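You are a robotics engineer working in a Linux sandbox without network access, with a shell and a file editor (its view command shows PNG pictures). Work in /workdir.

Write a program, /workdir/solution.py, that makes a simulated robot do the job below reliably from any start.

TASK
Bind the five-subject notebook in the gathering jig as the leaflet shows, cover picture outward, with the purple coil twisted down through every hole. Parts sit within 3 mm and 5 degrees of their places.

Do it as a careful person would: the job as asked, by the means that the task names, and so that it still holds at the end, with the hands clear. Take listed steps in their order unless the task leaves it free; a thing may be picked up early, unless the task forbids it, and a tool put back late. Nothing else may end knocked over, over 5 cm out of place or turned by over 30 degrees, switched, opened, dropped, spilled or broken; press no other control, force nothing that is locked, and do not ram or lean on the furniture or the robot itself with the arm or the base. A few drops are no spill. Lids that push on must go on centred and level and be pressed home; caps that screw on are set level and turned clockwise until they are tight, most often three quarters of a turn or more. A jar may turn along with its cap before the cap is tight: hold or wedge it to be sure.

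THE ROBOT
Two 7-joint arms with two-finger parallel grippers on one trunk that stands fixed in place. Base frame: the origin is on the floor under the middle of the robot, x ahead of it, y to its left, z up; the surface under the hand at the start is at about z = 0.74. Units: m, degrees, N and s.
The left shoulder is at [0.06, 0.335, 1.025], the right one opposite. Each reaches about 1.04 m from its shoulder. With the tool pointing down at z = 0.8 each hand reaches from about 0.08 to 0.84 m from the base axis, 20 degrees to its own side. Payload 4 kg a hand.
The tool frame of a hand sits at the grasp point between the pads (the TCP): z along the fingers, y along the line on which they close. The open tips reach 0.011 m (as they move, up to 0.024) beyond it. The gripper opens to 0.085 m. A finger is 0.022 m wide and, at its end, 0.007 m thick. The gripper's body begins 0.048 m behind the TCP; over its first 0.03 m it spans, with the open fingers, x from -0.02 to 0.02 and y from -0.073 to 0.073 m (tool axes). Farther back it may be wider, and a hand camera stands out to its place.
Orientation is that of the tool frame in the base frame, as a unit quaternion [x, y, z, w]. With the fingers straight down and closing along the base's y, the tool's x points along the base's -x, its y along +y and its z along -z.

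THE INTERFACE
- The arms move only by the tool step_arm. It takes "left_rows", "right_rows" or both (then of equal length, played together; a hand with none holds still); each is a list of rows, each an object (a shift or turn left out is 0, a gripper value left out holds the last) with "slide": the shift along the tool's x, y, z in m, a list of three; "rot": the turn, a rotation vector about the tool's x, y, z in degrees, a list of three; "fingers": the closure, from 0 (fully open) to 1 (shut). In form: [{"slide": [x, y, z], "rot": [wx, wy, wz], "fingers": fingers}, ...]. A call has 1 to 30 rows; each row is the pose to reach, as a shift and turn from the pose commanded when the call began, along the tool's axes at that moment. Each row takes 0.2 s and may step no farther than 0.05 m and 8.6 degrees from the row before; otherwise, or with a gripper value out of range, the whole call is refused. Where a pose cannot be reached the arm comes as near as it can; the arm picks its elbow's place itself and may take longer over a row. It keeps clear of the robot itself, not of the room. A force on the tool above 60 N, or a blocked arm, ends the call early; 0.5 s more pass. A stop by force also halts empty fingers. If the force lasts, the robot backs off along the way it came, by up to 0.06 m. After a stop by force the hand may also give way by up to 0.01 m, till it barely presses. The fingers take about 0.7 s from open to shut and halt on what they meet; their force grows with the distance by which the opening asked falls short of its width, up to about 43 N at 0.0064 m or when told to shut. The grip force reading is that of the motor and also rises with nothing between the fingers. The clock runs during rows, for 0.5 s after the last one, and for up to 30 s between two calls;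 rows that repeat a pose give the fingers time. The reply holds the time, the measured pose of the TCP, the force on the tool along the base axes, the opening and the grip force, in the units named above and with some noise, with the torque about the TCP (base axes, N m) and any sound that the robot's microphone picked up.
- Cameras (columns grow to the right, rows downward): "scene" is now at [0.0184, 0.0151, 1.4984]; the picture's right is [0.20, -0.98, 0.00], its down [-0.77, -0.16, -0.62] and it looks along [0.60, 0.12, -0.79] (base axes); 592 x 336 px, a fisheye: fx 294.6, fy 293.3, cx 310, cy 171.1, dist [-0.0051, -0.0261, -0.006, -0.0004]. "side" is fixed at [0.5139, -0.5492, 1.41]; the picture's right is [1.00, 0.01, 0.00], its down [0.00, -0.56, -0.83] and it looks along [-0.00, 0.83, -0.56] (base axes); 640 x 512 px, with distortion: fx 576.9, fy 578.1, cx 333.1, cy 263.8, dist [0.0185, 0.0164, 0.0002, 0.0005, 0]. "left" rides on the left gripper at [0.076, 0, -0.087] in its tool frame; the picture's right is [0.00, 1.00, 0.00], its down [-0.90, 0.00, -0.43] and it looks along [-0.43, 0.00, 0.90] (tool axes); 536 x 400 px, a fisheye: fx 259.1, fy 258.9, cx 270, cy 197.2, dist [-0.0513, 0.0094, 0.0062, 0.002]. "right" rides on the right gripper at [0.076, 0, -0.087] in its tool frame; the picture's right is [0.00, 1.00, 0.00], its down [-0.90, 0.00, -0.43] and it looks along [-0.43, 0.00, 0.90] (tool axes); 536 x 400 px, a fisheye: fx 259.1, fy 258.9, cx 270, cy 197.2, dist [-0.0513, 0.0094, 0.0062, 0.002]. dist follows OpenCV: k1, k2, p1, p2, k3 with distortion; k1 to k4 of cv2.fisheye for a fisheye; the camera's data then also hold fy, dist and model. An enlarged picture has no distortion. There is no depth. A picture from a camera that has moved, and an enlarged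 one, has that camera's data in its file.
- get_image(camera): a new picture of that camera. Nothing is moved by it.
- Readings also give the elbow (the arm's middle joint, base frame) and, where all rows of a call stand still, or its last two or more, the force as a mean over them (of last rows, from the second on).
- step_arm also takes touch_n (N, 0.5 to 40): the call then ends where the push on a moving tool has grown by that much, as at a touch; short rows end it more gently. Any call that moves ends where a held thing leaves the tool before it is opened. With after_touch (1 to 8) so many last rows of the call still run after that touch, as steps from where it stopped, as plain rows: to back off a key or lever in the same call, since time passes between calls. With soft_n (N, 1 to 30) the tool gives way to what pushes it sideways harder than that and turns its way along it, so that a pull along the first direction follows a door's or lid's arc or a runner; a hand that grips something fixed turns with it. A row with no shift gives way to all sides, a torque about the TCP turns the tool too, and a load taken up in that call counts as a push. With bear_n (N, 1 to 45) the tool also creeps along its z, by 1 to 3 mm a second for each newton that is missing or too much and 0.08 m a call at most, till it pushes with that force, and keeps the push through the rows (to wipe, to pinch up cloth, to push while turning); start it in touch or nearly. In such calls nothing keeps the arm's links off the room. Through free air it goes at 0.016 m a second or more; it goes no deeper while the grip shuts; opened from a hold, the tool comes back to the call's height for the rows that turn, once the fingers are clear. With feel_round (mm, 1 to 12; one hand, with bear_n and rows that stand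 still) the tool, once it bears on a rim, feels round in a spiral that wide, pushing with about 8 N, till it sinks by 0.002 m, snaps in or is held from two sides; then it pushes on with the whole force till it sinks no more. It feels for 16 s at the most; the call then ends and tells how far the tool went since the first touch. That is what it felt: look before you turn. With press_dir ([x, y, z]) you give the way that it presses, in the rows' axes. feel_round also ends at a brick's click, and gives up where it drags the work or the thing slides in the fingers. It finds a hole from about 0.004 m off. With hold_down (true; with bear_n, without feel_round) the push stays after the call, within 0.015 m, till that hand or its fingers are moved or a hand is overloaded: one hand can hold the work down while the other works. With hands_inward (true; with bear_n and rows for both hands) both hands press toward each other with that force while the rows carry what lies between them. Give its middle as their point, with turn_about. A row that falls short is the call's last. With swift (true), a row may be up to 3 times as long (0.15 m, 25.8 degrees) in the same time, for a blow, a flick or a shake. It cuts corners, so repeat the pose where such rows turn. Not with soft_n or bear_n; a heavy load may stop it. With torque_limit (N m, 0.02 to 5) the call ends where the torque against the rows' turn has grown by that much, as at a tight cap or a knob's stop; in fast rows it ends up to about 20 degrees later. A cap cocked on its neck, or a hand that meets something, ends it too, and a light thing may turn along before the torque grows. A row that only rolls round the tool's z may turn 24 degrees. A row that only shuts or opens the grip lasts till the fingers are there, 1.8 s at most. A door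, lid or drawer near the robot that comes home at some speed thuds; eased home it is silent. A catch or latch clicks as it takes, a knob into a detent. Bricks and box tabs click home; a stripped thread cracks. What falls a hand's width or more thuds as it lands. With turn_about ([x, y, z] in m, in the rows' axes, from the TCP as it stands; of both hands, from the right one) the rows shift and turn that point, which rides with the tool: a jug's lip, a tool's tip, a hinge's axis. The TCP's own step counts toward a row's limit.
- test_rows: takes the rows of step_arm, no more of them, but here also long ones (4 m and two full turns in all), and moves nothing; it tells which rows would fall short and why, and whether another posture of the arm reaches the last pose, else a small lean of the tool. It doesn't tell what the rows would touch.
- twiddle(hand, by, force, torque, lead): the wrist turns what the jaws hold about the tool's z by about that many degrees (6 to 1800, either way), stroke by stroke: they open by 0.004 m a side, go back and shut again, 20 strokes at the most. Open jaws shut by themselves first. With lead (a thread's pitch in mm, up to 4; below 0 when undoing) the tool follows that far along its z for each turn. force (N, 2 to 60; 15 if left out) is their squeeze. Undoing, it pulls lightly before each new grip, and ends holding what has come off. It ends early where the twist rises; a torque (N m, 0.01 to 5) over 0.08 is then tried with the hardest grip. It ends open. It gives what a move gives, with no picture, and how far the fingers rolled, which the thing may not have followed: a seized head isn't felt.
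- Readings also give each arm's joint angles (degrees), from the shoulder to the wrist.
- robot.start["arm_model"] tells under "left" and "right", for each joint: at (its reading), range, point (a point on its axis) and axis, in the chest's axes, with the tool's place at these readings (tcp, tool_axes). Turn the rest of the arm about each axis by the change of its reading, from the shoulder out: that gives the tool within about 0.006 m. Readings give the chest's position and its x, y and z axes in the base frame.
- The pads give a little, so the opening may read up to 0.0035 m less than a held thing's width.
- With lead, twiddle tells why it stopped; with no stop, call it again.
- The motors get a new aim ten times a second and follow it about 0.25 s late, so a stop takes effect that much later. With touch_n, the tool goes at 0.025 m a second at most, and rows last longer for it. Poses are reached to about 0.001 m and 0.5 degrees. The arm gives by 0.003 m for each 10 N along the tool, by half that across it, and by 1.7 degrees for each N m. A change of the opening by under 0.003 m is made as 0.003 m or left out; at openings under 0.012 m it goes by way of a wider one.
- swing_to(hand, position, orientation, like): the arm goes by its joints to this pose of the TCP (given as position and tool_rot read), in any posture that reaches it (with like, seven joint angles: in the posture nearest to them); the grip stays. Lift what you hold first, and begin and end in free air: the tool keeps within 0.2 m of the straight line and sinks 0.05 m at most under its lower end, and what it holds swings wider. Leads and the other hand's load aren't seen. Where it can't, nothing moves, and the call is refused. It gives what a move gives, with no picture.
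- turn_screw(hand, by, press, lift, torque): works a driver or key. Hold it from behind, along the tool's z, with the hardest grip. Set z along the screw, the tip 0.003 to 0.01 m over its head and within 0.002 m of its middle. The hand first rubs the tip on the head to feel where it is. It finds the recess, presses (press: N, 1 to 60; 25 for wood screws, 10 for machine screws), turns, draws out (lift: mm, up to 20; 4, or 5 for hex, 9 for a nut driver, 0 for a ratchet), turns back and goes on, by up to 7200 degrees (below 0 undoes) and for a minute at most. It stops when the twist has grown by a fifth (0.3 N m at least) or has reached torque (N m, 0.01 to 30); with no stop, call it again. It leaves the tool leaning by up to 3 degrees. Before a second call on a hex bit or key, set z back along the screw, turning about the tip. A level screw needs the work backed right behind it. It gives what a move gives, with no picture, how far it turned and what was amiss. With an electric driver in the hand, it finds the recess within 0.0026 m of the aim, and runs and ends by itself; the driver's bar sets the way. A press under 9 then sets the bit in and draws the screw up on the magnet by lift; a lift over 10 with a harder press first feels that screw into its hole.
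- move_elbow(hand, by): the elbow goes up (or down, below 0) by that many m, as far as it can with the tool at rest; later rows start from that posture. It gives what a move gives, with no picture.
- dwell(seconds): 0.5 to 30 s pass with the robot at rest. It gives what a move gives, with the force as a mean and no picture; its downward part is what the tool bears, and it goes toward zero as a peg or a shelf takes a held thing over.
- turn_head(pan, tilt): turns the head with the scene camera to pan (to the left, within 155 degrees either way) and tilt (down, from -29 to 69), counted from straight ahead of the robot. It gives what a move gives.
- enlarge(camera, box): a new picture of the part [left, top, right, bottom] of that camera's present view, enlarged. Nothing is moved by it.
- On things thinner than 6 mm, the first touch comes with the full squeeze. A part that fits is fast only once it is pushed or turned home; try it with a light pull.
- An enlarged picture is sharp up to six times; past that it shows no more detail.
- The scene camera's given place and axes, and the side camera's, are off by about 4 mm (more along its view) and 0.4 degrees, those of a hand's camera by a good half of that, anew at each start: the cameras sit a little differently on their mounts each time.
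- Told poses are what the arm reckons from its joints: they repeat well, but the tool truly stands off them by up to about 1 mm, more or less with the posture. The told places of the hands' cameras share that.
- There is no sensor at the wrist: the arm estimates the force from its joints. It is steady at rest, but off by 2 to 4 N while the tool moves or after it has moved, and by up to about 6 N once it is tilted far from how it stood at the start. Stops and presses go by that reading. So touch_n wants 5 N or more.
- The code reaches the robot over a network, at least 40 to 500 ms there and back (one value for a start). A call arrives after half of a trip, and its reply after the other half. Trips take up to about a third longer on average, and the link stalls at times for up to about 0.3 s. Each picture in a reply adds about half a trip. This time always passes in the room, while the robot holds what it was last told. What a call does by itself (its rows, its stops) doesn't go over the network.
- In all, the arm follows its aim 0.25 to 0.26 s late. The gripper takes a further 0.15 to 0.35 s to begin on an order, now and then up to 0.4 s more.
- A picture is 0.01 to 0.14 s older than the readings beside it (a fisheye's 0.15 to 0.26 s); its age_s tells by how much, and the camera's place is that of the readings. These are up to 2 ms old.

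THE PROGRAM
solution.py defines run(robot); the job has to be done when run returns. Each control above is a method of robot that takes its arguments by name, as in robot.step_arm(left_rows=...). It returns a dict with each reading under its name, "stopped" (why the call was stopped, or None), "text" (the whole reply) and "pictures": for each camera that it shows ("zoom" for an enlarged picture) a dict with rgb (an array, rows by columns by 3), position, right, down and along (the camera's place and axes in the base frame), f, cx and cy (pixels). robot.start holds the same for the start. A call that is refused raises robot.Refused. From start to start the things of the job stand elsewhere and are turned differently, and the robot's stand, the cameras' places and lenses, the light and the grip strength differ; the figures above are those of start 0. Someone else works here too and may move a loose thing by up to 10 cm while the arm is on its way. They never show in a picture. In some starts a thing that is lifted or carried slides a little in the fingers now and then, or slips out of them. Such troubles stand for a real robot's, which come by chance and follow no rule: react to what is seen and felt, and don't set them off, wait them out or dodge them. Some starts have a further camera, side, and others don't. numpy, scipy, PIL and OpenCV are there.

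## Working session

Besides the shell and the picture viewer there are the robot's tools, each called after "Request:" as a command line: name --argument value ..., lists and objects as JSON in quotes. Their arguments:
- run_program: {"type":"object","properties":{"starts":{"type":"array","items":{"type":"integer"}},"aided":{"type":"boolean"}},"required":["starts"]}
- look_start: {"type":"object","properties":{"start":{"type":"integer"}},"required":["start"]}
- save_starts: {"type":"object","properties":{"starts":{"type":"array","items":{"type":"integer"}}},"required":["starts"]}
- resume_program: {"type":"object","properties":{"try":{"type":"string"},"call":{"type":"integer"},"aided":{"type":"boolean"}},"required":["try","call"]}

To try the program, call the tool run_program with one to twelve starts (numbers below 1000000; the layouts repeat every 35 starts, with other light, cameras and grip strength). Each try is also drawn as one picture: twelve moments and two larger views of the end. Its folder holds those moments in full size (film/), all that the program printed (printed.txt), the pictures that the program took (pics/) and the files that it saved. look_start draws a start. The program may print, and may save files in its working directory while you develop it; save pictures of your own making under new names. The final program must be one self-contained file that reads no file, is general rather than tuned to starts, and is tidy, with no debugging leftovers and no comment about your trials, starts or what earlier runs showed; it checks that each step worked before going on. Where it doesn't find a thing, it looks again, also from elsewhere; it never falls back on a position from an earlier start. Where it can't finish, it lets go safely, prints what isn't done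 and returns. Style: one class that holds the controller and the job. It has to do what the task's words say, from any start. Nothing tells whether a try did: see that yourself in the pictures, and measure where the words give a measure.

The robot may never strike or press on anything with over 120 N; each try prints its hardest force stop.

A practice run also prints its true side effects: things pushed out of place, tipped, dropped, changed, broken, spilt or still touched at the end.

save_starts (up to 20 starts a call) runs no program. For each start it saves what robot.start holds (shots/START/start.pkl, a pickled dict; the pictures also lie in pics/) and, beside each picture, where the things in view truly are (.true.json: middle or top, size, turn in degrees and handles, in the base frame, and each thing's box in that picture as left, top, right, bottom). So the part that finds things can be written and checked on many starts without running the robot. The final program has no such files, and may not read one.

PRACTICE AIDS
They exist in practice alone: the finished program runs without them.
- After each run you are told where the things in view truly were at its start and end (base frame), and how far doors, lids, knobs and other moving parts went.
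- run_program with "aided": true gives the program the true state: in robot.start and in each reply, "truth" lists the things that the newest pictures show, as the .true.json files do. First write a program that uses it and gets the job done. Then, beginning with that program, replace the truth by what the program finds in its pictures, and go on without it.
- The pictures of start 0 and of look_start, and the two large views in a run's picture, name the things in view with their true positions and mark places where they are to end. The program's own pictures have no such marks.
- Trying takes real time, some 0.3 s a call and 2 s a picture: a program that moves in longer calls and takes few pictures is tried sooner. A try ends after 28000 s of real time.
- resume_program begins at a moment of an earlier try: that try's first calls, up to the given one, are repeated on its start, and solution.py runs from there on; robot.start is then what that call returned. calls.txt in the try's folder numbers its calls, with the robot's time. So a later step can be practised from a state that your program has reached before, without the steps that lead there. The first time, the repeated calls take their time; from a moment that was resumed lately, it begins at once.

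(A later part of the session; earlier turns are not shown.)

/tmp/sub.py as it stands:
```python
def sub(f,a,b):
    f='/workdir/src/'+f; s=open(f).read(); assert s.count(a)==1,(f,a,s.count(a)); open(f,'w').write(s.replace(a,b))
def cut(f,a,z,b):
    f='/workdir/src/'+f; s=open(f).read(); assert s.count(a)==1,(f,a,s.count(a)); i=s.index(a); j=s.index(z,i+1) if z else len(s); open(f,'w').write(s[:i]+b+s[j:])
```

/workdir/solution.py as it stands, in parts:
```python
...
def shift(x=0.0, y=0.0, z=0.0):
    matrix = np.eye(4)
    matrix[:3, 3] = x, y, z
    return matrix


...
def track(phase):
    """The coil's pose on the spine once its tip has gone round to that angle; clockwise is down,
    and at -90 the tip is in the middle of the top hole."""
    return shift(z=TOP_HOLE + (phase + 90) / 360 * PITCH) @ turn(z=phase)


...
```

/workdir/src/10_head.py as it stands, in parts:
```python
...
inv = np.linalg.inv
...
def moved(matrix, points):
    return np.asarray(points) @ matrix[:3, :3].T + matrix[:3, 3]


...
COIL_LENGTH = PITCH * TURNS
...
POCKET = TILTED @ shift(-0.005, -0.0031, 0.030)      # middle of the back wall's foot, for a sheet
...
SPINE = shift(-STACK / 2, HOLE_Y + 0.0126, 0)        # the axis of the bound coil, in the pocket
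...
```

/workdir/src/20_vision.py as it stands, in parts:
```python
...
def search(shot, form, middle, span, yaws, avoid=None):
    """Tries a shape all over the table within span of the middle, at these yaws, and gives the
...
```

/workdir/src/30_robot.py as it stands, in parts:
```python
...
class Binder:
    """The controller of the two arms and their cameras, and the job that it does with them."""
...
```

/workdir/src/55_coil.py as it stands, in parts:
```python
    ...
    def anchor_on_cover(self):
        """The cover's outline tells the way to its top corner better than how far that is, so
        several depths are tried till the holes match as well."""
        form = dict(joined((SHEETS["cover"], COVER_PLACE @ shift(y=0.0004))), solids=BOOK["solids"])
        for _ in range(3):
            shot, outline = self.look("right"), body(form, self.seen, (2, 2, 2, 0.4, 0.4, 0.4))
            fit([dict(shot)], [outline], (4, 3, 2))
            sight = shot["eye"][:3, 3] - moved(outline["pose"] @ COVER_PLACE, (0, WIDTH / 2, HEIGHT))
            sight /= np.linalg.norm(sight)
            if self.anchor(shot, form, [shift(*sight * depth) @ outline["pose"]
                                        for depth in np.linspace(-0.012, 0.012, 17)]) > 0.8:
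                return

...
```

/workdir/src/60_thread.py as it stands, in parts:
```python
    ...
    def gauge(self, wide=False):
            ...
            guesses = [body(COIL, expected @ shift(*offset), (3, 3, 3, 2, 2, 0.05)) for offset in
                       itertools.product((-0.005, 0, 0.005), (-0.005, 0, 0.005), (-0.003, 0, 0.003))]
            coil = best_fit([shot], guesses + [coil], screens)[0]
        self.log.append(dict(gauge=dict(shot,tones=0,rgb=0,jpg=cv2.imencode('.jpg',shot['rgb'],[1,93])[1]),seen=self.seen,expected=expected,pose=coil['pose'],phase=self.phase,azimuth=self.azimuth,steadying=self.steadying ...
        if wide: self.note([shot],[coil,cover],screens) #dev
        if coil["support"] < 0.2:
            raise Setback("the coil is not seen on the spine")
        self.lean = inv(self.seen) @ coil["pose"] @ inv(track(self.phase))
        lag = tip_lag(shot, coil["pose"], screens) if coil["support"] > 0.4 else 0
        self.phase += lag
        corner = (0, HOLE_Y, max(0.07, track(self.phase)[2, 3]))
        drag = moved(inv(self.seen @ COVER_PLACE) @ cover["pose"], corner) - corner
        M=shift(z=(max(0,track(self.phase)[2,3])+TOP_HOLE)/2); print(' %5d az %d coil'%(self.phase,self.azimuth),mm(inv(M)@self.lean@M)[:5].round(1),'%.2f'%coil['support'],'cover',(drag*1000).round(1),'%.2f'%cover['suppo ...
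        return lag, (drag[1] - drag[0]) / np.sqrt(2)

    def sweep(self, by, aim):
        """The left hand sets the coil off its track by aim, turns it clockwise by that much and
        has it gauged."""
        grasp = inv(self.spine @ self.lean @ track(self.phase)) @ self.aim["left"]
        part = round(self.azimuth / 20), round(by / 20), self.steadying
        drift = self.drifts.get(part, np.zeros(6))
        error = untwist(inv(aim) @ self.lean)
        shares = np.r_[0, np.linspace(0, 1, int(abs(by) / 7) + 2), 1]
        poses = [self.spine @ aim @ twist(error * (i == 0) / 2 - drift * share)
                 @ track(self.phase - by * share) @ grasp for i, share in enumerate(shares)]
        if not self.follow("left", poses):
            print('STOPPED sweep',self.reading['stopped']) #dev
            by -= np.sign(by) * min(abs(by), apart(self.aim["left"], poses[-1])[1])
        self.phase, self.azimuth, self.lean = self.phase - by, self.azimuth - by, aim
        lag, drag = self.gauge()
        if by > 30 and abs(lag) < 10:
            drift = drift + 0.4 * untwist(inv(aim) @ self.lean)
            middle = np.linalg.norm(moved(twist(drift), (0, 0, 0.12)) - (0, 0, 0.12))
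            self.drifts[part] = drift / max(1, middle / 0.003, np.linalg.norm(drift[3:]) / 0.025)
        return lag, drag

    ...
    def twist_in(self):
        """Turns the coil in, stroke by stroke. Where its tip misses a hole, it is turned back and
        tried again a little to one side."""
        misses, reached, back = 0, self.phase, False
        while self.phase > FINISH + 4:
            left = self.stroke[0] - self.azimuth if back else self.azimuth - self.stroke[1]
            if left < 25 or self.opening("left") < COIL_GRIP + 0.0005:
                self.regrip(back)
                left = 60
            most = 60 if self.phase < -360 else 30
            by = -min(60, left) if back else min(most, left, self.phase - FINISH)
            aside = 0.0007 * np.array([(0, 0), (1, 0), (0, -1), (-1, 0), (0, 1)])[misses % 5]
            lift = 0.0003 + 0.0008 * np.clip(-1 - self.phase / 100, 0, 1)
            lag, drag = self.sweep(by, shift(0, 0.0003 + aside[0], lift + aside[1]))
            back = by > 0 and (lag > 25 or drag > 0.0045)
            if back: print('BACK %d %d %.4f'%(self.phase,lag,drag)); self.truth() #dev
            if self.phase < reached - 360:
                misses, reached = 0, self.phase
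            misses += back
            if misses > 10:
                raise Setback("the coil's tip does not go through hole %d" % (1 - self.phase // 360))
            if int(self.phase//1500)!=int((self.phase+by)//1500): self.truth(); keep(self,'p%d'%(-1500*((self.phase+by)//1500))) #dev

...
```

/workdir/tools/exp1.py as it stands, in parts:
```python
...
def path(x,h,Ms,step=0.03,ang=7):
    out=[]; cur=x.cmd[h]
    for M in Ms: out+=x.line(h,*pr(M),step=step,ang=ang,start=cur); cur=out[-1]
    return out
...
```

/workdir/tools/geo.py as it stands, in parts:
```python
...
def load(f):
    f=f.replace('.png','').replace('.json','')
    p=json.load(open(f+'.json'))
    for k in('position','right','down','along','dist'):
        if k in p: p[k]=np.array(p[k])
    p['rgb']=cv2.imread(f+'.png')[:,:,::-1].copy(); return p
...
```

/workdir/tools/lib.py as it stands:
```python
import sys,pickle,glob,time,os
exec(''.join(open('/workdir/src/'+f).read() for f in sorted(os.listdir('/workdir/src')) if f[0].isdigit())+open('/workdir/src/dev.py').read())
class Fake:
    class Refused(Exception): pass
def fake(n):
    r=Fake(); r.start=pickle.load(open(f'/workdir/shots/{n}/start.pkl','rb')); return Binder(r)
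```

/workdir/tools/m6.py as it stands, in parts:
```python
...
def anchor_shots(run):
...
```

```bash
cd /workdir && cat > /tmp/t.py <<'EOF'
exec(open('/workdir/tools/m6.py').read().split("if __name__")[0])
R=[]
for run in sorted(os.listdir('/workdir/runs')):
    if not run.startswith(sys.argv[1]): continue
    st,shots=anchor_shots(run)
    if len(shots)<3: continue
    d=f'/workdir/runs/{run}/'
    b=Binder.__new__(Binder); b.seen=seen0=st['jigs']['right']@POCKET@SPINE; b.note=lambda *a:0; A=[]
    P=print; print=lambda *a:0
    for k,shot in enumerate(shots[:3]):
        b.look=lambda c:shot; (b.anchor_on_cover if k<2 else b.anchor_on_jig)(); A.append(b.seen)
    print=P
    L=open(d+'log.txt').read().split('\n')
    for n in ('p0','p1500','p3000','p4500'):
        if not os.path.exists(d+n+'_log.pkl'): continue
        g=[e for e in pickle.load(open(d+n+'_log.pkl','rb')) if 'gauge' in e][-1]
        i=max(i for i,l in enumerate(L) if l.startswith('saved '+n+' ')); m=re.search(r's\((\S+) (\S+) (\S+)\|',L[i-1]); T=np.array(list(map(float,m.groups())))-(-7.8,57.3,-74)
        c=moved(g['pose'],(0,0,COIL_LENGTH/2)); print(run[9:],n,g['steadying'],*[(moved(inv(a),c)*1000-T).round(1) for a in A])
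        R.append([g['steadying']]+[v for a in A for v in moved(inv(a),c)*1000-T])
R=np.array(R)
for s in (1,0): print(s,R[R[:,0]==s,1:].mean(0).round(2),R[R[:,0]==s,1:].std(0).round(2))
EOF
(python3 /tmp/t.py 034 > /tmp/o1 &  python3 /tmp/t.py 035 > /tmp/o2; wait); tail -n 2 /tmp/o1 /tmp/o2
```

```text
==> /tmp/o1 <==
1 [ 0.48  0.25  0.28  0.1  -0.87 -0.04 -0.11 -0.43  0.15] [0.73 0.61 0.41 0.73 0.58 0.38 0.73 0.36 0.38]
0 [ 0.15  0.04  0.47 -0.06 -0.9   0.15 -0.04 -0.02  0.34] [0.67 0.6  0.34 0.63 0.6  0.27 0.44 0.47 0.29]

==> /tmp/o2 <==
1 [ 0.51  0.21  0.38  0.22 -1.04  0.02 -0.35 -0.33  0.26] [0.93 0.51 0.43 0.94 0.47 0.46 0.63 0.46 0.65]
0 [ 0.71 -0.39  0.55  0.31 -1.62  0.05  0.31 -0.36  0.16] [0.9  1.09 0.31 0.97 1.   0.45 0.22 0.54 0.41]
```

```bash
cd /workdir && python3 - <<'EOF'
exec(open('/tmp/sub.py').read())
sub('55_coil.py','COVER_PLACE @ shift(y=0.0004)','COVER_PLACE @ shift(y=0.0009)')
sub('60_thread.py','if coil["support"] > 0.4 else 0','if coil["support"] > 0.55 else 0')
sub('60_thread.py',"print('STOPPED sweep'","print('stopped sweep'")
sub('60_thread.py',"print('BACK %d %d %.4f'%(self.phase,lag,drag))","print('back %d %d %.4f %.4f'%(self.phase,lag,drag,astray))")
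sub('60_thread.py','''            lag, drag = self.sweep(by, shift(0, 0.0003 + aside[0], lift + aside[1]))
            back = by > 0 and (lag > 25 or drag > 0.0045)
''','''            before = self.phase
            lag, drag = self.sweep(by, shift(0, 0.0003 + aside[0], lift + aside[1]))
            astray = np.linalg.norm(moved(self.lean, (0, 0, track(self.phase)[2, 3]))[:2])
            back = by > 0 and (lag > 25 or drag > 0.0045 or astray > 0.006)
''')
sub('60_thread.py','''            misses += back
''','''            misses += back or by > 0 and before - self.phase < by / 2
''')
EOF
sed -n '/def twist_in/,/def inspect/p' src/60_thread.py; cat mk.sh; ./mk.sh && python3 -c "import ast;ast.parse(open('solution.py').read())"; grep -n "print('[A-Z][A-Z][A-Z][A-Z]" src/[0-9]*.py | cut -c1-110
```

```text
    def twist_in(self):
        """Turns the coil in, stroke by stroke. Where its tip misses a hole, it is turned back and
        tried again a little to one side."""
        misses, reached, back = 0, self.phase, False
        while self.phase > FINISH + 4:
            left = self.stroke[0] - self.azimuth if back else self.azimuth - self.stroke[1]
            if left < 25 or self.opening("left") < COIL_GRIP + 0.0005:
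                self.regrip(back)
                left = 60
            most = 60 if self.phase < -360 else 30
            by = -min(60, left) if back else min(most, left, self.phase - FINISH)
            aside = 0.0007 * np.array([(0, 0), (1, 0), (0, -1), (-1, 0), (0, 1)])[misses % 5]
            lift = 0.0003 + 0.0008 * np.clip(-1 - self.phase / 100, 0, 1)
            before = self.phase
            lag, drag = self.sweep(by, shift(0, 0.0003 + aside[0], lift + aside[1]))
            astray = np.linalg.norm(moved(self.lean, (0, 0, track(self.phase)[2, 3]))[:2])
            back = by > 0 and (lag > 25 or drag > 0.0045 or astray > 0.006)
            if back: print('back %d %d %.4f %.4f'%(self.phase,lag,drag,astray)); self.truth() #dev
            if self.phase < reached - 360:
                misses, reached = 0, self.phase
            misses += back or by > 0 and before - self.phase < by / 2
            if misses > 10:
                raise Setback("the coil's tip does not go through hole %d" % (1 - self.phase // 360))
            if int(self.phase//1500)!=int((self.phase+by)//1500): self.truth(); keep(self,'p%d'%(-1500*((self.phase+by)//1500))) #dev

    def inspect(self):
#!/bin/bash
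cd /workdir/src; cat [0-9]*.py dev.py "$@" > ../solution.py; python3 -c "import ast;ast.parse(open('../solution.py').read())"; date
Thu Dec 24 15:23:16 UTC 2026
src/30_robot.py:257:            print('REFUSED swing',hand,np.degrees(self.joints(hand)).round(),np.degrees(jo
src/50_gather.py:100:            print('DRAWN',round(self.drawn[side],4)) #dev
src/50_gather.py:231:            print('AGAIN tamp') #dev
src/55_coil.py:54:        print('LOST coil',self.reading['stopped']); show(self,'left'); self.truth(); self.no
src/60_thread.py:146:        print('INSPECT',round(self.phase-FINISH,1),round(1000*distance,1),round(angle,1),
```

```bash
cd /workdir && cat src/40_survey.py src/50_gather.py
```

```text
    # ------------------------------------------------------------ finding things

    def survey(self):
        """Finds the jig, the racks and the sheets, and tunes the cameras on the jig."""
        for hand in HANDS:
            upright = (self.joints(hand) + PARKED) / 2
            upright[1] = np.radians(-5)                  # keeps the elbow in, off the wall
            if not (self.swing(hand, upright) and self.swing(hand, PARKED)):
                raise Setback("the %s arm was stopped on its way" % hand)
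        for pan, tilt in ((17, 50), (5, 45), (30, 55)):
            self.reading = self.robot.turn_head(pan=pan, tilt=tilt)
            self.look("scene")
            shot = self.zoom("scene", box(0.4, 0.8, -0.15, 0.52, TABLE, 0.9))
            score, pose = search(shot, JIG, (0.6, 0.19), 0.18, (-4, 0, 4))
            if score > 0.45:
                break
        else:
            raise Setback("the jig was not found")
        jig = body(JIG, pose, (6, 6, 0, 0, 0, 2))
        fit([shot], [jig], (5, 3, 2, 1.2))
        self.jig = jig["pose"]
        for side, y in zip(HANDS, (0.2, -0.21)):
            self.search_rack(side, SLOTS[side], moved(self.jig, (0, y, 0)))
        self.name_sheets()
        for hand in HANDS:
            self.tune(hand)
        self.jig = self.jigs["left"]
        shot = dict(self.zoom("scene", moved(self.jig, JIG["points"])), give=SHOT_GIVE / 10)
        rough = body(JIG, jig["pose"], (4, 4, 0, 0, 0, 1))
        fit([shot], [rough], (3, 2, 1.2))
        told = shot["eye"]
        shot.update(eye=shift(*(self.jig - rough["pose"])[:3, 3]) @ told, give=np.full(6, 0.004))
        fit([shot], [body(JIG, self.jig)], (2, 1.2, 0.8, 0.6))
        self.mount["scene"] = inv(told) @ shot["eye"]
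        print('scene',mm(self.mount['scene'])) #dev

    def tune(self, hand):
        """Looks at the jig from four sides to learn where it is and how the hand's camera sits."""
        middle = moved(self.jig, (0, 0, 0.06))
        views = [self.viewpoint(middle, 0.33, heading, 30, roll)
                 for heading in (0, 45, -45, 90, -90) for roll in (0, 60, -60, 120, -120, 180)]
        used, shots = [], []
        for _ in range(4):
            views.sort(key=lambda view: sum(1 / (1 + apart(view, old)[1])
                                            + 1 / (1 + 400 * apart(view, old)[0]) for old in used))
            number = self.look_from(hand, views, 0.035)
            used.append(views[number])
            del views[:number + 1]
            shots.append(self.zoom(hand, moved(self.jig, JIG["points"])))
        self.park(hand)
        jig = body(JIG, self.jig, (8, 8, 1, 0.1, 0.1, 2))
        screens = [self.rack_body(side) for side in HANDS]
        fit(shots, [jig], (12, 8, 5, 3), screens)
        jig = body(JIG, jig["pose"], (4, 4, 1, 0.1, 0.1, 1))
        mounts = fit(shots, [jig], (3, 2, 2, 1.2, 1.2, 0.8, 0.6), screens, {hand: MOUNT_GIVE})
        print('tune',hand,len(shots),mm(jig['pose']),mm(mounts[hand]),round(jig['support'],2)); self.log.append(dict(tune=shots,jig=jig['pose'])) #dev
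        if jig["support"] < 0.35:
            raise Setback("the %s camera did not see the jig well" % hand)
        self.mount[hand], self.jigs[hand] = mounts[hand], jig["pose"]

    def rack_body(self, side, give=(0, 0, 0, 0, 0, 0), without=None):
        slots = [slot for name, (rack, slot) in self.waiting.items()
                 if rack == side and name != without]
        return body(rack_shape(slots), self.racks[side], give)

    def place_rack(self, side, pose):
        """Notes where a rack stands; the coil goes with the left one."""
        if side == "left" and self.coil is not None:
            self.coil = pose @ inv(self.racks[side]) @ self.coil
        self.racks[side] = pose

    def search_rack(self, side, slots, middle):
        """Looks for a rack with sheets in these slots all round a place."""
        form = rack_shape(slots)
        for span in (0.13, 0.2):
            shot = self.zoom("scene", middle + box(-0.25, 0.25, -0.25, 0.25, 0, 0.1))
            score, pose = search(shot, form, middle, span, range(-54, 55, 3), self.jig[:3, 3])
            print('search',side,round(score,2),mm(pose)) #dev
            if score > 0.45:
                rack = body(form, pose, (6, 6, 0, 0, 0, 3))
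                fit([shot], [rack], (5, 3, 2, 1.2), [body(JIG, self.jig)])
                return self.place_rack(side, rack["pose"])
            for hand in HANDS:
                self.park(hand)
        raise Setback("the %s rack was not found" % side)

    def name_sheets(self):
        """Tells the sheets apart by their colours."""
        shot = self.zoom("scene", np.concatenate([moved(rack, box(-0.1, 0.1, -0.05, 0.05, 0, 0.17))
                                                  for rack in self.racks.values()]))
        places = [(side, slot) for side in HANDS for slot in SLOTS[side]]
        colours = [colour_of(shot, self.racks[side] @ slot_place(slot)) for side, slot in places]
        if any(colour is None for colour in colours):
            raise Setback("an arm hides a sheet")
        gaps = np.array([COLOURS[name] for name in ORDER])[:, None] - (colours - np.mean(colours, 0))
        for row, column in zip(*linear_sum_assignment(np.linalg.norm(gaps, axis=2))):
            if np.linalg.norm(gaps[row, column]) > 0.35:
                raise Setback("the %s sheet was not found" % ORDER[row])
            self.waiting[ORDER[row]], self.colours[ORDER[row]] = places[column], colours[column]
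        self.coil = self.racks["left"] @ PEG

    def looks_like(self, name, shot, pose, rivals):
        """Whether the scene camera sees that sheet's colour there rather than a rival's, as far
        as it can tell."""
        colour = colour_of(shot, pose)
        if colour is None:
            return True
        gaps = {other: np.linalg.norm((colour - self.colours[other]) * (0.3, 1, 1)) for other in rivals}
        return gaps[name] < min(0.7, min(gaps.values()) + 0.1)

    def views(self, points, hand):
        """The scene camera's view of some points and, if a hand is named, that of its camera,
        which then has the say on where things are."""
        shot = self.zoom("scene", points)
        if hand is None:
            return [shot]
        return [dict(shot, give=SHOT_GIVE * (10, 10, 10, 2, 2, 2)), self.look(hand)]

    def find_sheet(self, name, hand=None):
        """The pose of a sheet in its rack, from the scene camera and that of a hand near it."""
        side, slot = self.waiting[name]
        for _ in range(3):
            shots = self.views(moved(self.racks[side], box(-0.13, 0.13, -0.07, 0.07, 0, 0.17)), hand)
            known = self.rack_body(side, (6, 6, 0, 0, 0, 3))
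            guesses = [dict(known, pose=known["pose"] @ shift(x / 1000, y / 1000))
                       for x, y in ((0, 0), (6, 0), (-6, 0), (0, 6), (0, -6))]
            rack = best_fit(shots, guesses, [body(JIG, self.jig)])[0]
            fit(shots, [rack], (4, 3, 2, 1.2), [body(JIG, self.jig)])
            sheet = body(SHEETS[name], rack["pose"] @ slot_place(slot), (0.5, 3, 0.3, 0.2, 1, 1))
            rest = dict(self.rack_body(side, without=name), pose=rack["pose"])
            rest["solids"].append(lip(slot))
            fit(shots, [sheet], (3, 2, 1.2, 0.8), [rest, body(JIG, self.jig)])
            print(' find',name,hand,'rack',mm(inv(self.racks[side])@rack['pose'])[[0,1,5]],'%.2f'%rack['support'],'sheet',mm(inv(rack["pose"] @ slot_place(slot))@sheet['pose']),'%.2f'%sheet['support'],self.looks_like(name, shots[0], sheet["pose"], self.waiting)); self.note(shots,[rest,sheet]) #dev
            if (sheet["support"] > max(0.35, 0.8 - rack["support"])
                    and self.looks_like(name, shots[0], sheet["pose"], self.waiting)):
                self.place_rack(side, rack["pose"])
                return sheet["pose"]
            slots = [other for rack, other in self.waiting.values() if rack == side]
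            self.search_rack(side, slots, self.racks[side][:3, 3])
        raise Setback("the %s sheet is not in its rack" % name)

    # ------------------------------------------------------------ gathering the sheets

    @staticmethod
    def way_out(place, tilt):
        """The poses that a sheet would have in the hand: twice above the rack, then where it is
        gripped, and on its way up. Tilting it forward spares the arm some reach."""
        gripped = place @ turn(y=-min(tilt / 5, 6))
        above = [gripped @ shift(x, 0, HEIGHT + z) @ turn(y=-tilt * share) @ shift(z=-HEIGHT)
                 for x, z, share in ((-0.02, 0.09, 0.5), (0, 0.03, 0.25))]
        return above + [gripped, gripped @ shift(z=0.018) @ turn(y=-tilt / 8),
                        gripped @ shift(0.001, 0, 0.06) @ turn(y=-tilt / 4),
                        place @ shift(-0.02, 0, 0.185) @ turn(y=-tilt)]

    def way_in(self, name, hand, tilt, lean):
        """The poses of a sheet from high above the pocket down the face of the stack, then those of
        the hand's retreat. While the pocket has play, it is set down with its top held forward,
        which leaves room for the rear finger; the last ones are let go with it above the stack."""
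        face = -sum(THICKNESS[other] for other in self.gathered) - 0.0007
        play = POCKET_DEPTH + face - THICKNESS[name]
        most = max((tilt - 10) / 4, 6.5 * (play > 0.007))
        low = BITE + (-0.0105 if play > 0.007 else 0.003 + 0.011 * abs(np.sin(np.radians(lean))))

        def tilt_at(z):
            return min(most, 0.75 * np.degrees(np.arctan2(play, FRONT_WALL - 0.008 - z)))

        last = min(6.5, tilt_at(low))
        return [self.jigs[hand] @ POCKET @ shift(x, 0.002, z) @ turn(y=-angle) for x, z, angle in (
            (-0.04, 0.175, tilt), (face - 0.003, 0.085, most + 3), (face, 0.066, most),
            (face, 0.04, tilt_at(0.04)), (face, low, last),
            (face - 0.025 * np.radians(last), low + 0.025, last), (-0.01, 0.13, tilt))]

    def plan_sheet(self, name, place):
        """Chooses the hand, its posture, its grasp and the tilt with which a sheet is carried, and
        the lean of that grasp in the sheet's plane; None where it is out of reach."""
        leans = (0, 5, 10, 15, 22, 30, 45, 60, -15, -30, -45, -60)
        options = sorted(itertools.product(HANDS, leans, (1, -1), (15, 30, 45)),
                         key=lambda option: abs(option[1]) + option[3])
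        limits = ((0.012, 0.715), (0.005, 0.729))
        for limit, (hand, lean, camera_side, tilt) in itertools.product(limits, options):
            grasp = (shift(-THICKNESS[name] / 2, 0, HEIGHT - BITE) @ turn(x=-lean)
                     @ frame((0, 0, TIP), (0, camera_side, 0), (0, 0, -1)))
            if lean * camera_side < 20:
                poses = self.way_out(place, tilt) + self.way_in(name, hand, tilt, lean)
                joints = self.plan(hand, [pose @ grasp for pose in poses], 0.042, (name, "stack"),
                                   *limit)
                if joints is not None:
                    print('plan',name,hand,lean,camera_side,tilt,np.degrees(joints).round()) #dev
                    return hand, joints, grasp, tilt, lean
        return None

    def grip_sheet(self, name, place, hand, joints, grasp, tilt):
        """Grips a sheet by its top edge, looking at it twice on the way down. Returns where it
        stood, or None where it has to be tried anew."""
        self.park(HANDS[hand == "left"])
        self.travel(hand, joints)
        self.grip(hand, 0.042)
        above = self.aim[hand]
        for step, options in ((1, {}), (2, {"step": 0.005, "touch_n": 8})):
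            earlier, place = place, self.find_sheet(name, hand)
            distance, angle = apart(earlier, place)
            if distance > 0.008 or angle > 5 or not self.move(
                    hand, self.way_out(place, tilt)[step] @ grasp, **options):
                break
        else:
            self.grip(hand, 0)
            show(self,hand,'shut') #dev
            if 0.001 < self.opening(hand) < 0.004:
                return place
            self.grip(hand, 0.042)
        print("MISSED",name); show(self,hand,"missed") #dev
        self.move(hand, above)
        return None

    def draw_rack(self, side):
        """Draws a rack a little nearer by the foremost of its sheets."""
        name = min((name for name in self.waiting if self.waiting[name][0] == side),
                   key=self.waiting.get)
        place = self.find_sheet(name)
        plan = self.plan_sheet(name, place)
        length = min(0.025, 0.047 - self.drawn[side])
        if plan is None or length < 0.012:
            raise Setback("the %s rack is out of reach" % side)
        hand, joints, grasp, tilt, _ = plan
        place = self.grip_sheet(name, place, hand, joints, grasp, tilt)
        if place is not None:
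            earlier = self.racks[side]
            pull = shift(*(-length * earlier[:3, 0]))
            tipped = place @ turn(y=-6) @ grasp
            self.move(hand, tipped, pull @ tipped, step=0.003, touch_n=12)
            show(self,hand,'pulled') #dev
            pull = shift(*(self.aim[hand] - tipped)[:3, 3] + 0.006 * earlier[:3, 0])
            self.place_rack(side, pull @ earlier)
            self.move(hand, pull @ place @ turn(y=-3) @ grasp, step=0.005)
            self.grip(hand, 0.042)
            self.move(hand, *[pull @ pose @ grasp for pose in self.way_out(place, tilt)[1::-1]])
            self.park(hand)
            self.find_sheet(name)
            self.drawn[side] += apart(earlier, self.racks[side])[0]
            print('DRAWN',round(self.drawn[side],4)) #dev

    def take_sheet(self, name):
        """Lifts a sheet out of its rack and carries it over the jig. Returns the hand, the grasp,
        the tilt and the lean, or None where it has to be tried anew."""
        place = self.find_sheet(name)
        plan = self.plan_sheet(name, place)
        if plan is None:
            return self.draw_rack(self.waiting[name][0])
        hand, joints, grasp, tilt, lean = plan
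        place = self.grip_sheet(name, place, hand, joints, grasp, tilt)
        if place is None:
            return None
        poses = [pose @ grasp for pose in
                 self.way_out(place, tilt)[2:] + self.way_in(name, hand, tilt, lean)[:2]]
        rows = (between(poses[0], poses[1:2], 0.006, 7) + between(poses[1], poses[2:3], 0.015, 7)
                + between(poses[2], poses[3:], 0.03, 7) + poses[-1:])
        if self.follow(hand, rows) and self.opening(hand) > 0.001:
            return hand, grasp, tilt, lean
        print("LOST",name); show(self,hand,"lost"); print(self.reading['text'][:300]); self.truth(); self.note([self.zoom('scene',box(.4,.8,-.15,.52,.74,.9)),self.look(hand)],[]) #dev
        self.grip(hand, 0.042)
        self.move(hand, shift(z=max(0, 1.0 - self.aim[hand][2, 3])) @ self.aim[hand])
        return None

    def see_held(self, name, hand, grasp):
        """Measures how a sheet hangs in the fingers, and gives the tool's pose in its axes."""
        form = joined((SHEETS[name], inv(grasp)))
        shot = self.zoom("scene", moved(self.tool(hand), form["points"]))
        guesses = [body(form, self.tool(hand) @ shift(z=z) @ turn(y=swung), (3, 0.3, 3, 1, 4, 1))
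                   for z in (0, 0.005, 0.01, 0.015) for swung in (0, -4, 4)]
        sheet = best_fit([shot], guesses, [body(JIG, self.jig)], (8, 5, 3, 2, 1.2, 0.8))[0]
        print(' held',mm(inv(self.tool(hand))@sheet['pose']),'%.2f'%sheet['support']); self.note([shot],[sheet]) #dev
        if sheet["support"] < 0.35:
            return grasp
        return grasp @ inv(sheet["pose"]) @ self.tool(hand)

    def put_sheet(self, name, hand, grasp, tilt, lean):
        """Lets a sheet down into the pocket, in front of the others."""
        above, over, mouth, inside, down, off, away = self.way_in(name, hand, tilt, lean)
        for again in range(3):
            if again:
                self.move(hand, self.aim[hand] @ inv(grasp) @ shift(z=0.02) @ grasp, over @ grasp,
                          step=0.01)
            grasp = self.see_held(name, hand, grasp)
            self.move(hand, over @ grasp, step=0.01)
            self.move(hand, mouth @ grasp, inside @ grasp, down @ grasp, step=0.005, touch_n=8)
            show(self,hand,'in %.1f'%(1000*apart(self.aim[hand], down @ grasp)[0])) #dev
            if apart(self.aim[hand], down @ grasp)[0] < 0.004:
                break
        self.grip(hand, 0.013)
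        self.move(hand, self.aim[hand] @ inv(down @ grasp) @ off @ grasp, step=0.01)
        self.move(hand, away @ grasp)
        del self.waiting[name]
        self.gathered.append(name)
        for _ in range(3):
            if self.see_stack()[4] > -np.radians(5):
                return
            before, near = [shift(x) @ down @ shift(z=-0.012) @ grasp for x in (-0.055, -0.002)]
            self.move(hand, shift(z=0.07) @ before, before, opening=0)
            self.move(hand, near, step=0.005, touch_n=8)
            self.move(hand, before, shift(z=0.07) @ before, away @ grasp)
        raise Setback("the %s sheet does not lie against the others" % name)

    def see_stack(self):
        """How far the front sheet is off its place in the pocket, as the scene camera sees it."""
        name = self.gathered[-1]
        place = self.jig @ POCKET @ shift(-sum(THICKNESS[other] for other in self.gathered[:-1]))
        for hand in HANDS + (None,):
            shot = self.zoom("scene", moved(place, box(-0.04, 0, -0.06, 0.08, 0, 0.17)))
            guesses = [body(SHEETS[name], place @ shift(y=y) @ turn(y=-tilt), (1, 5, 1, 1, 3, 1))
                       for y in (0.002, 0.008, 0.014, 0.02) for tilt in (-3, 2, 8, 14)]
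            sheet = next((sheet for sheet in best_fit([shot], guesses, [body(JIG, self.jig)])
                          if self.looks_like(name, shot, sheet["pose"], self.gathered)), None)
            if sheet: print(' stack',mm(inv(place)@sheet['pose']),'%.2f'%sheet['support'],(colour_of(shot,sheet['pose'])-self.colours[name]).round(2)) #dev
            self.note([shot],[sheet] if sheet else []); self.truth() #dev
            if sheet and sheet["support"] > 0.5:
                return untwist(inv(place) @ sheet["pose"])
            if hand:
                self.park(hand)
        raise Setback("the %s sheet is not seen in the pocket" % name)

    def gather(self):
        for name in ORDER:
            for _ in range(8):
                plan = self.take_sheet(name)
                if plan:
                    break
            else:
                raise Setback("the %s sheet could not be taken" % name)
            self.put_sheet(name, *plan)

    def plan_tamp(self):
        """A posture above the stack's left edge, and the tool's pose with the shut fingertips on
        that edge, in the axes of the pocket."""
        for lean, camera_side in itertools.product((25, 35, 18), (1, -1)):
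            tool = (shift(-STACK / 2, WIDTH / 2, 0.05) @ turn(x=-lean)
                    @ frame((0, 0.011, TIP), (0, camera_side, 0), (0, 0, -1)))
            poses = [self.jig @ POCKET @ shift(*offset) @ tool for offset in (
                (0, 0.04, 0.11), (0, 0.028, 0), (0.005, 0, 0), (-0.005, 0, 0))]
            joints = self.plan("left", poses, 0, ("stack", "jig"), 0.002)
            if joints is not None:
                print('tamp',lean,camera_side) #dev
                return joints, tool
        raise Setback("there is no room to square the stack")

    def square_stack(self):
        """Pushes the sheets over to the fence with the fingertips, which lines up the holes. The
        first push feels for the fence; the others stop just short, as squeezed sheets spring out."""
        self.park("right")
        joints, tool = self.plan_tamp()
        pocket = self.jig @ POCKET
        for _ in range(5):
            self.travel("left", joints)
            self.grip("left", 0)
            above, home = self.aim["left"], None
            for x in (0, 0.005, -0.005):
                beside = pocket @ shift(x, 0.028) @ tool
                self.move("left", beside, step=0.02, touch_n=8)
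                self.move("left", pocket @ shift(x, 0.003) @ tool, step=0.004, touch_n=8)
                if home is None:
                    self.move("left", pocket @ shift(x, -0.002) @ tool, step=0.0005, touch_n=5)
                    home = (inv(pocket) @ self.tool("left") - tool)[1, 3] + 0.0007
                    self.move("left", pocket @ shift(x, 0.003) @ tool, step=0.0005)
                else:
                    self.move("left", pocket @ shift(x, home) @ tool, step=0.0005, touch_n=5)
                    print('tamp at',round(1000*home,2),round(1000*(inv(pocket) @ self.tool("left") - tool)[1, 3],2)) #dev
                self.move("left", beside, step=0.01)
                self.truth() #dev
            self.move("left", above, step=0.02)
            if self.see_edge() < 0.0013:
                return
            print('AGAIN tamp') #dev
        raise Setback("the stack could not be squared")

    def see_edge(self):
        """How far the sheet that is most out of line stands off the fence."""
        edge = self.jig @ POCKET @ shift(-STACK / 2, WIDTH / 2)
        self.look_from("left", [self.viewpoint(moved(edge, (0, 0, 0.1)), 0.25, 0, dip, roll)
                                for dip in (30, 40) for roll in (0, 60, -60, 180)])
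        shot = self.zoom("left", moved(edge, box(0, 0, -0.11, 0.04, -0.03, HEIGHT)))
        jig = body(JIG, self.jig, (2, 2, 2, 0.3, 0.3, 0.3))
        fit([shot], [jig], (4, 3, 2, 1.2, 0.8, 0.6), [body(sheet_shape(STACK), self.jig @ POCKET)])
        edge = jig["pose"] @ inv(self.jig) @ edge
        print('edgejig',mm(inv(self.jig)@jig['pose']),round(jig['support'],2)) #dev
        offsets = np.arange(-0.003, 0.027, 0.0002)
        grid = np.array([[(0, y, z) for y in offsets] for z in np.linspace(0.065, 0.135, 30)])
        tone = sampled(shot["tones"], pixels(shot, moved(inv(shot["eye"]) @ edge, grid)))
        change = np.median(np.linalg.norm(tone[:, 2:] - tone[:, :-2], axis=2), axis=0)
        peaks = (change[1:-1] > 0.07) & (change[1:-1] >= np.maximum(change[:-2], change[2:]))
        print('edge',(1000*offsets[2:-2][peaks]).round(1),change[1:-1][peaks].round(2),round(np.median(change),3)); self.note([shot],[jig]) #dev
        return offsets[2:-2][peaks].max() if peaks.any() else np.inf
```

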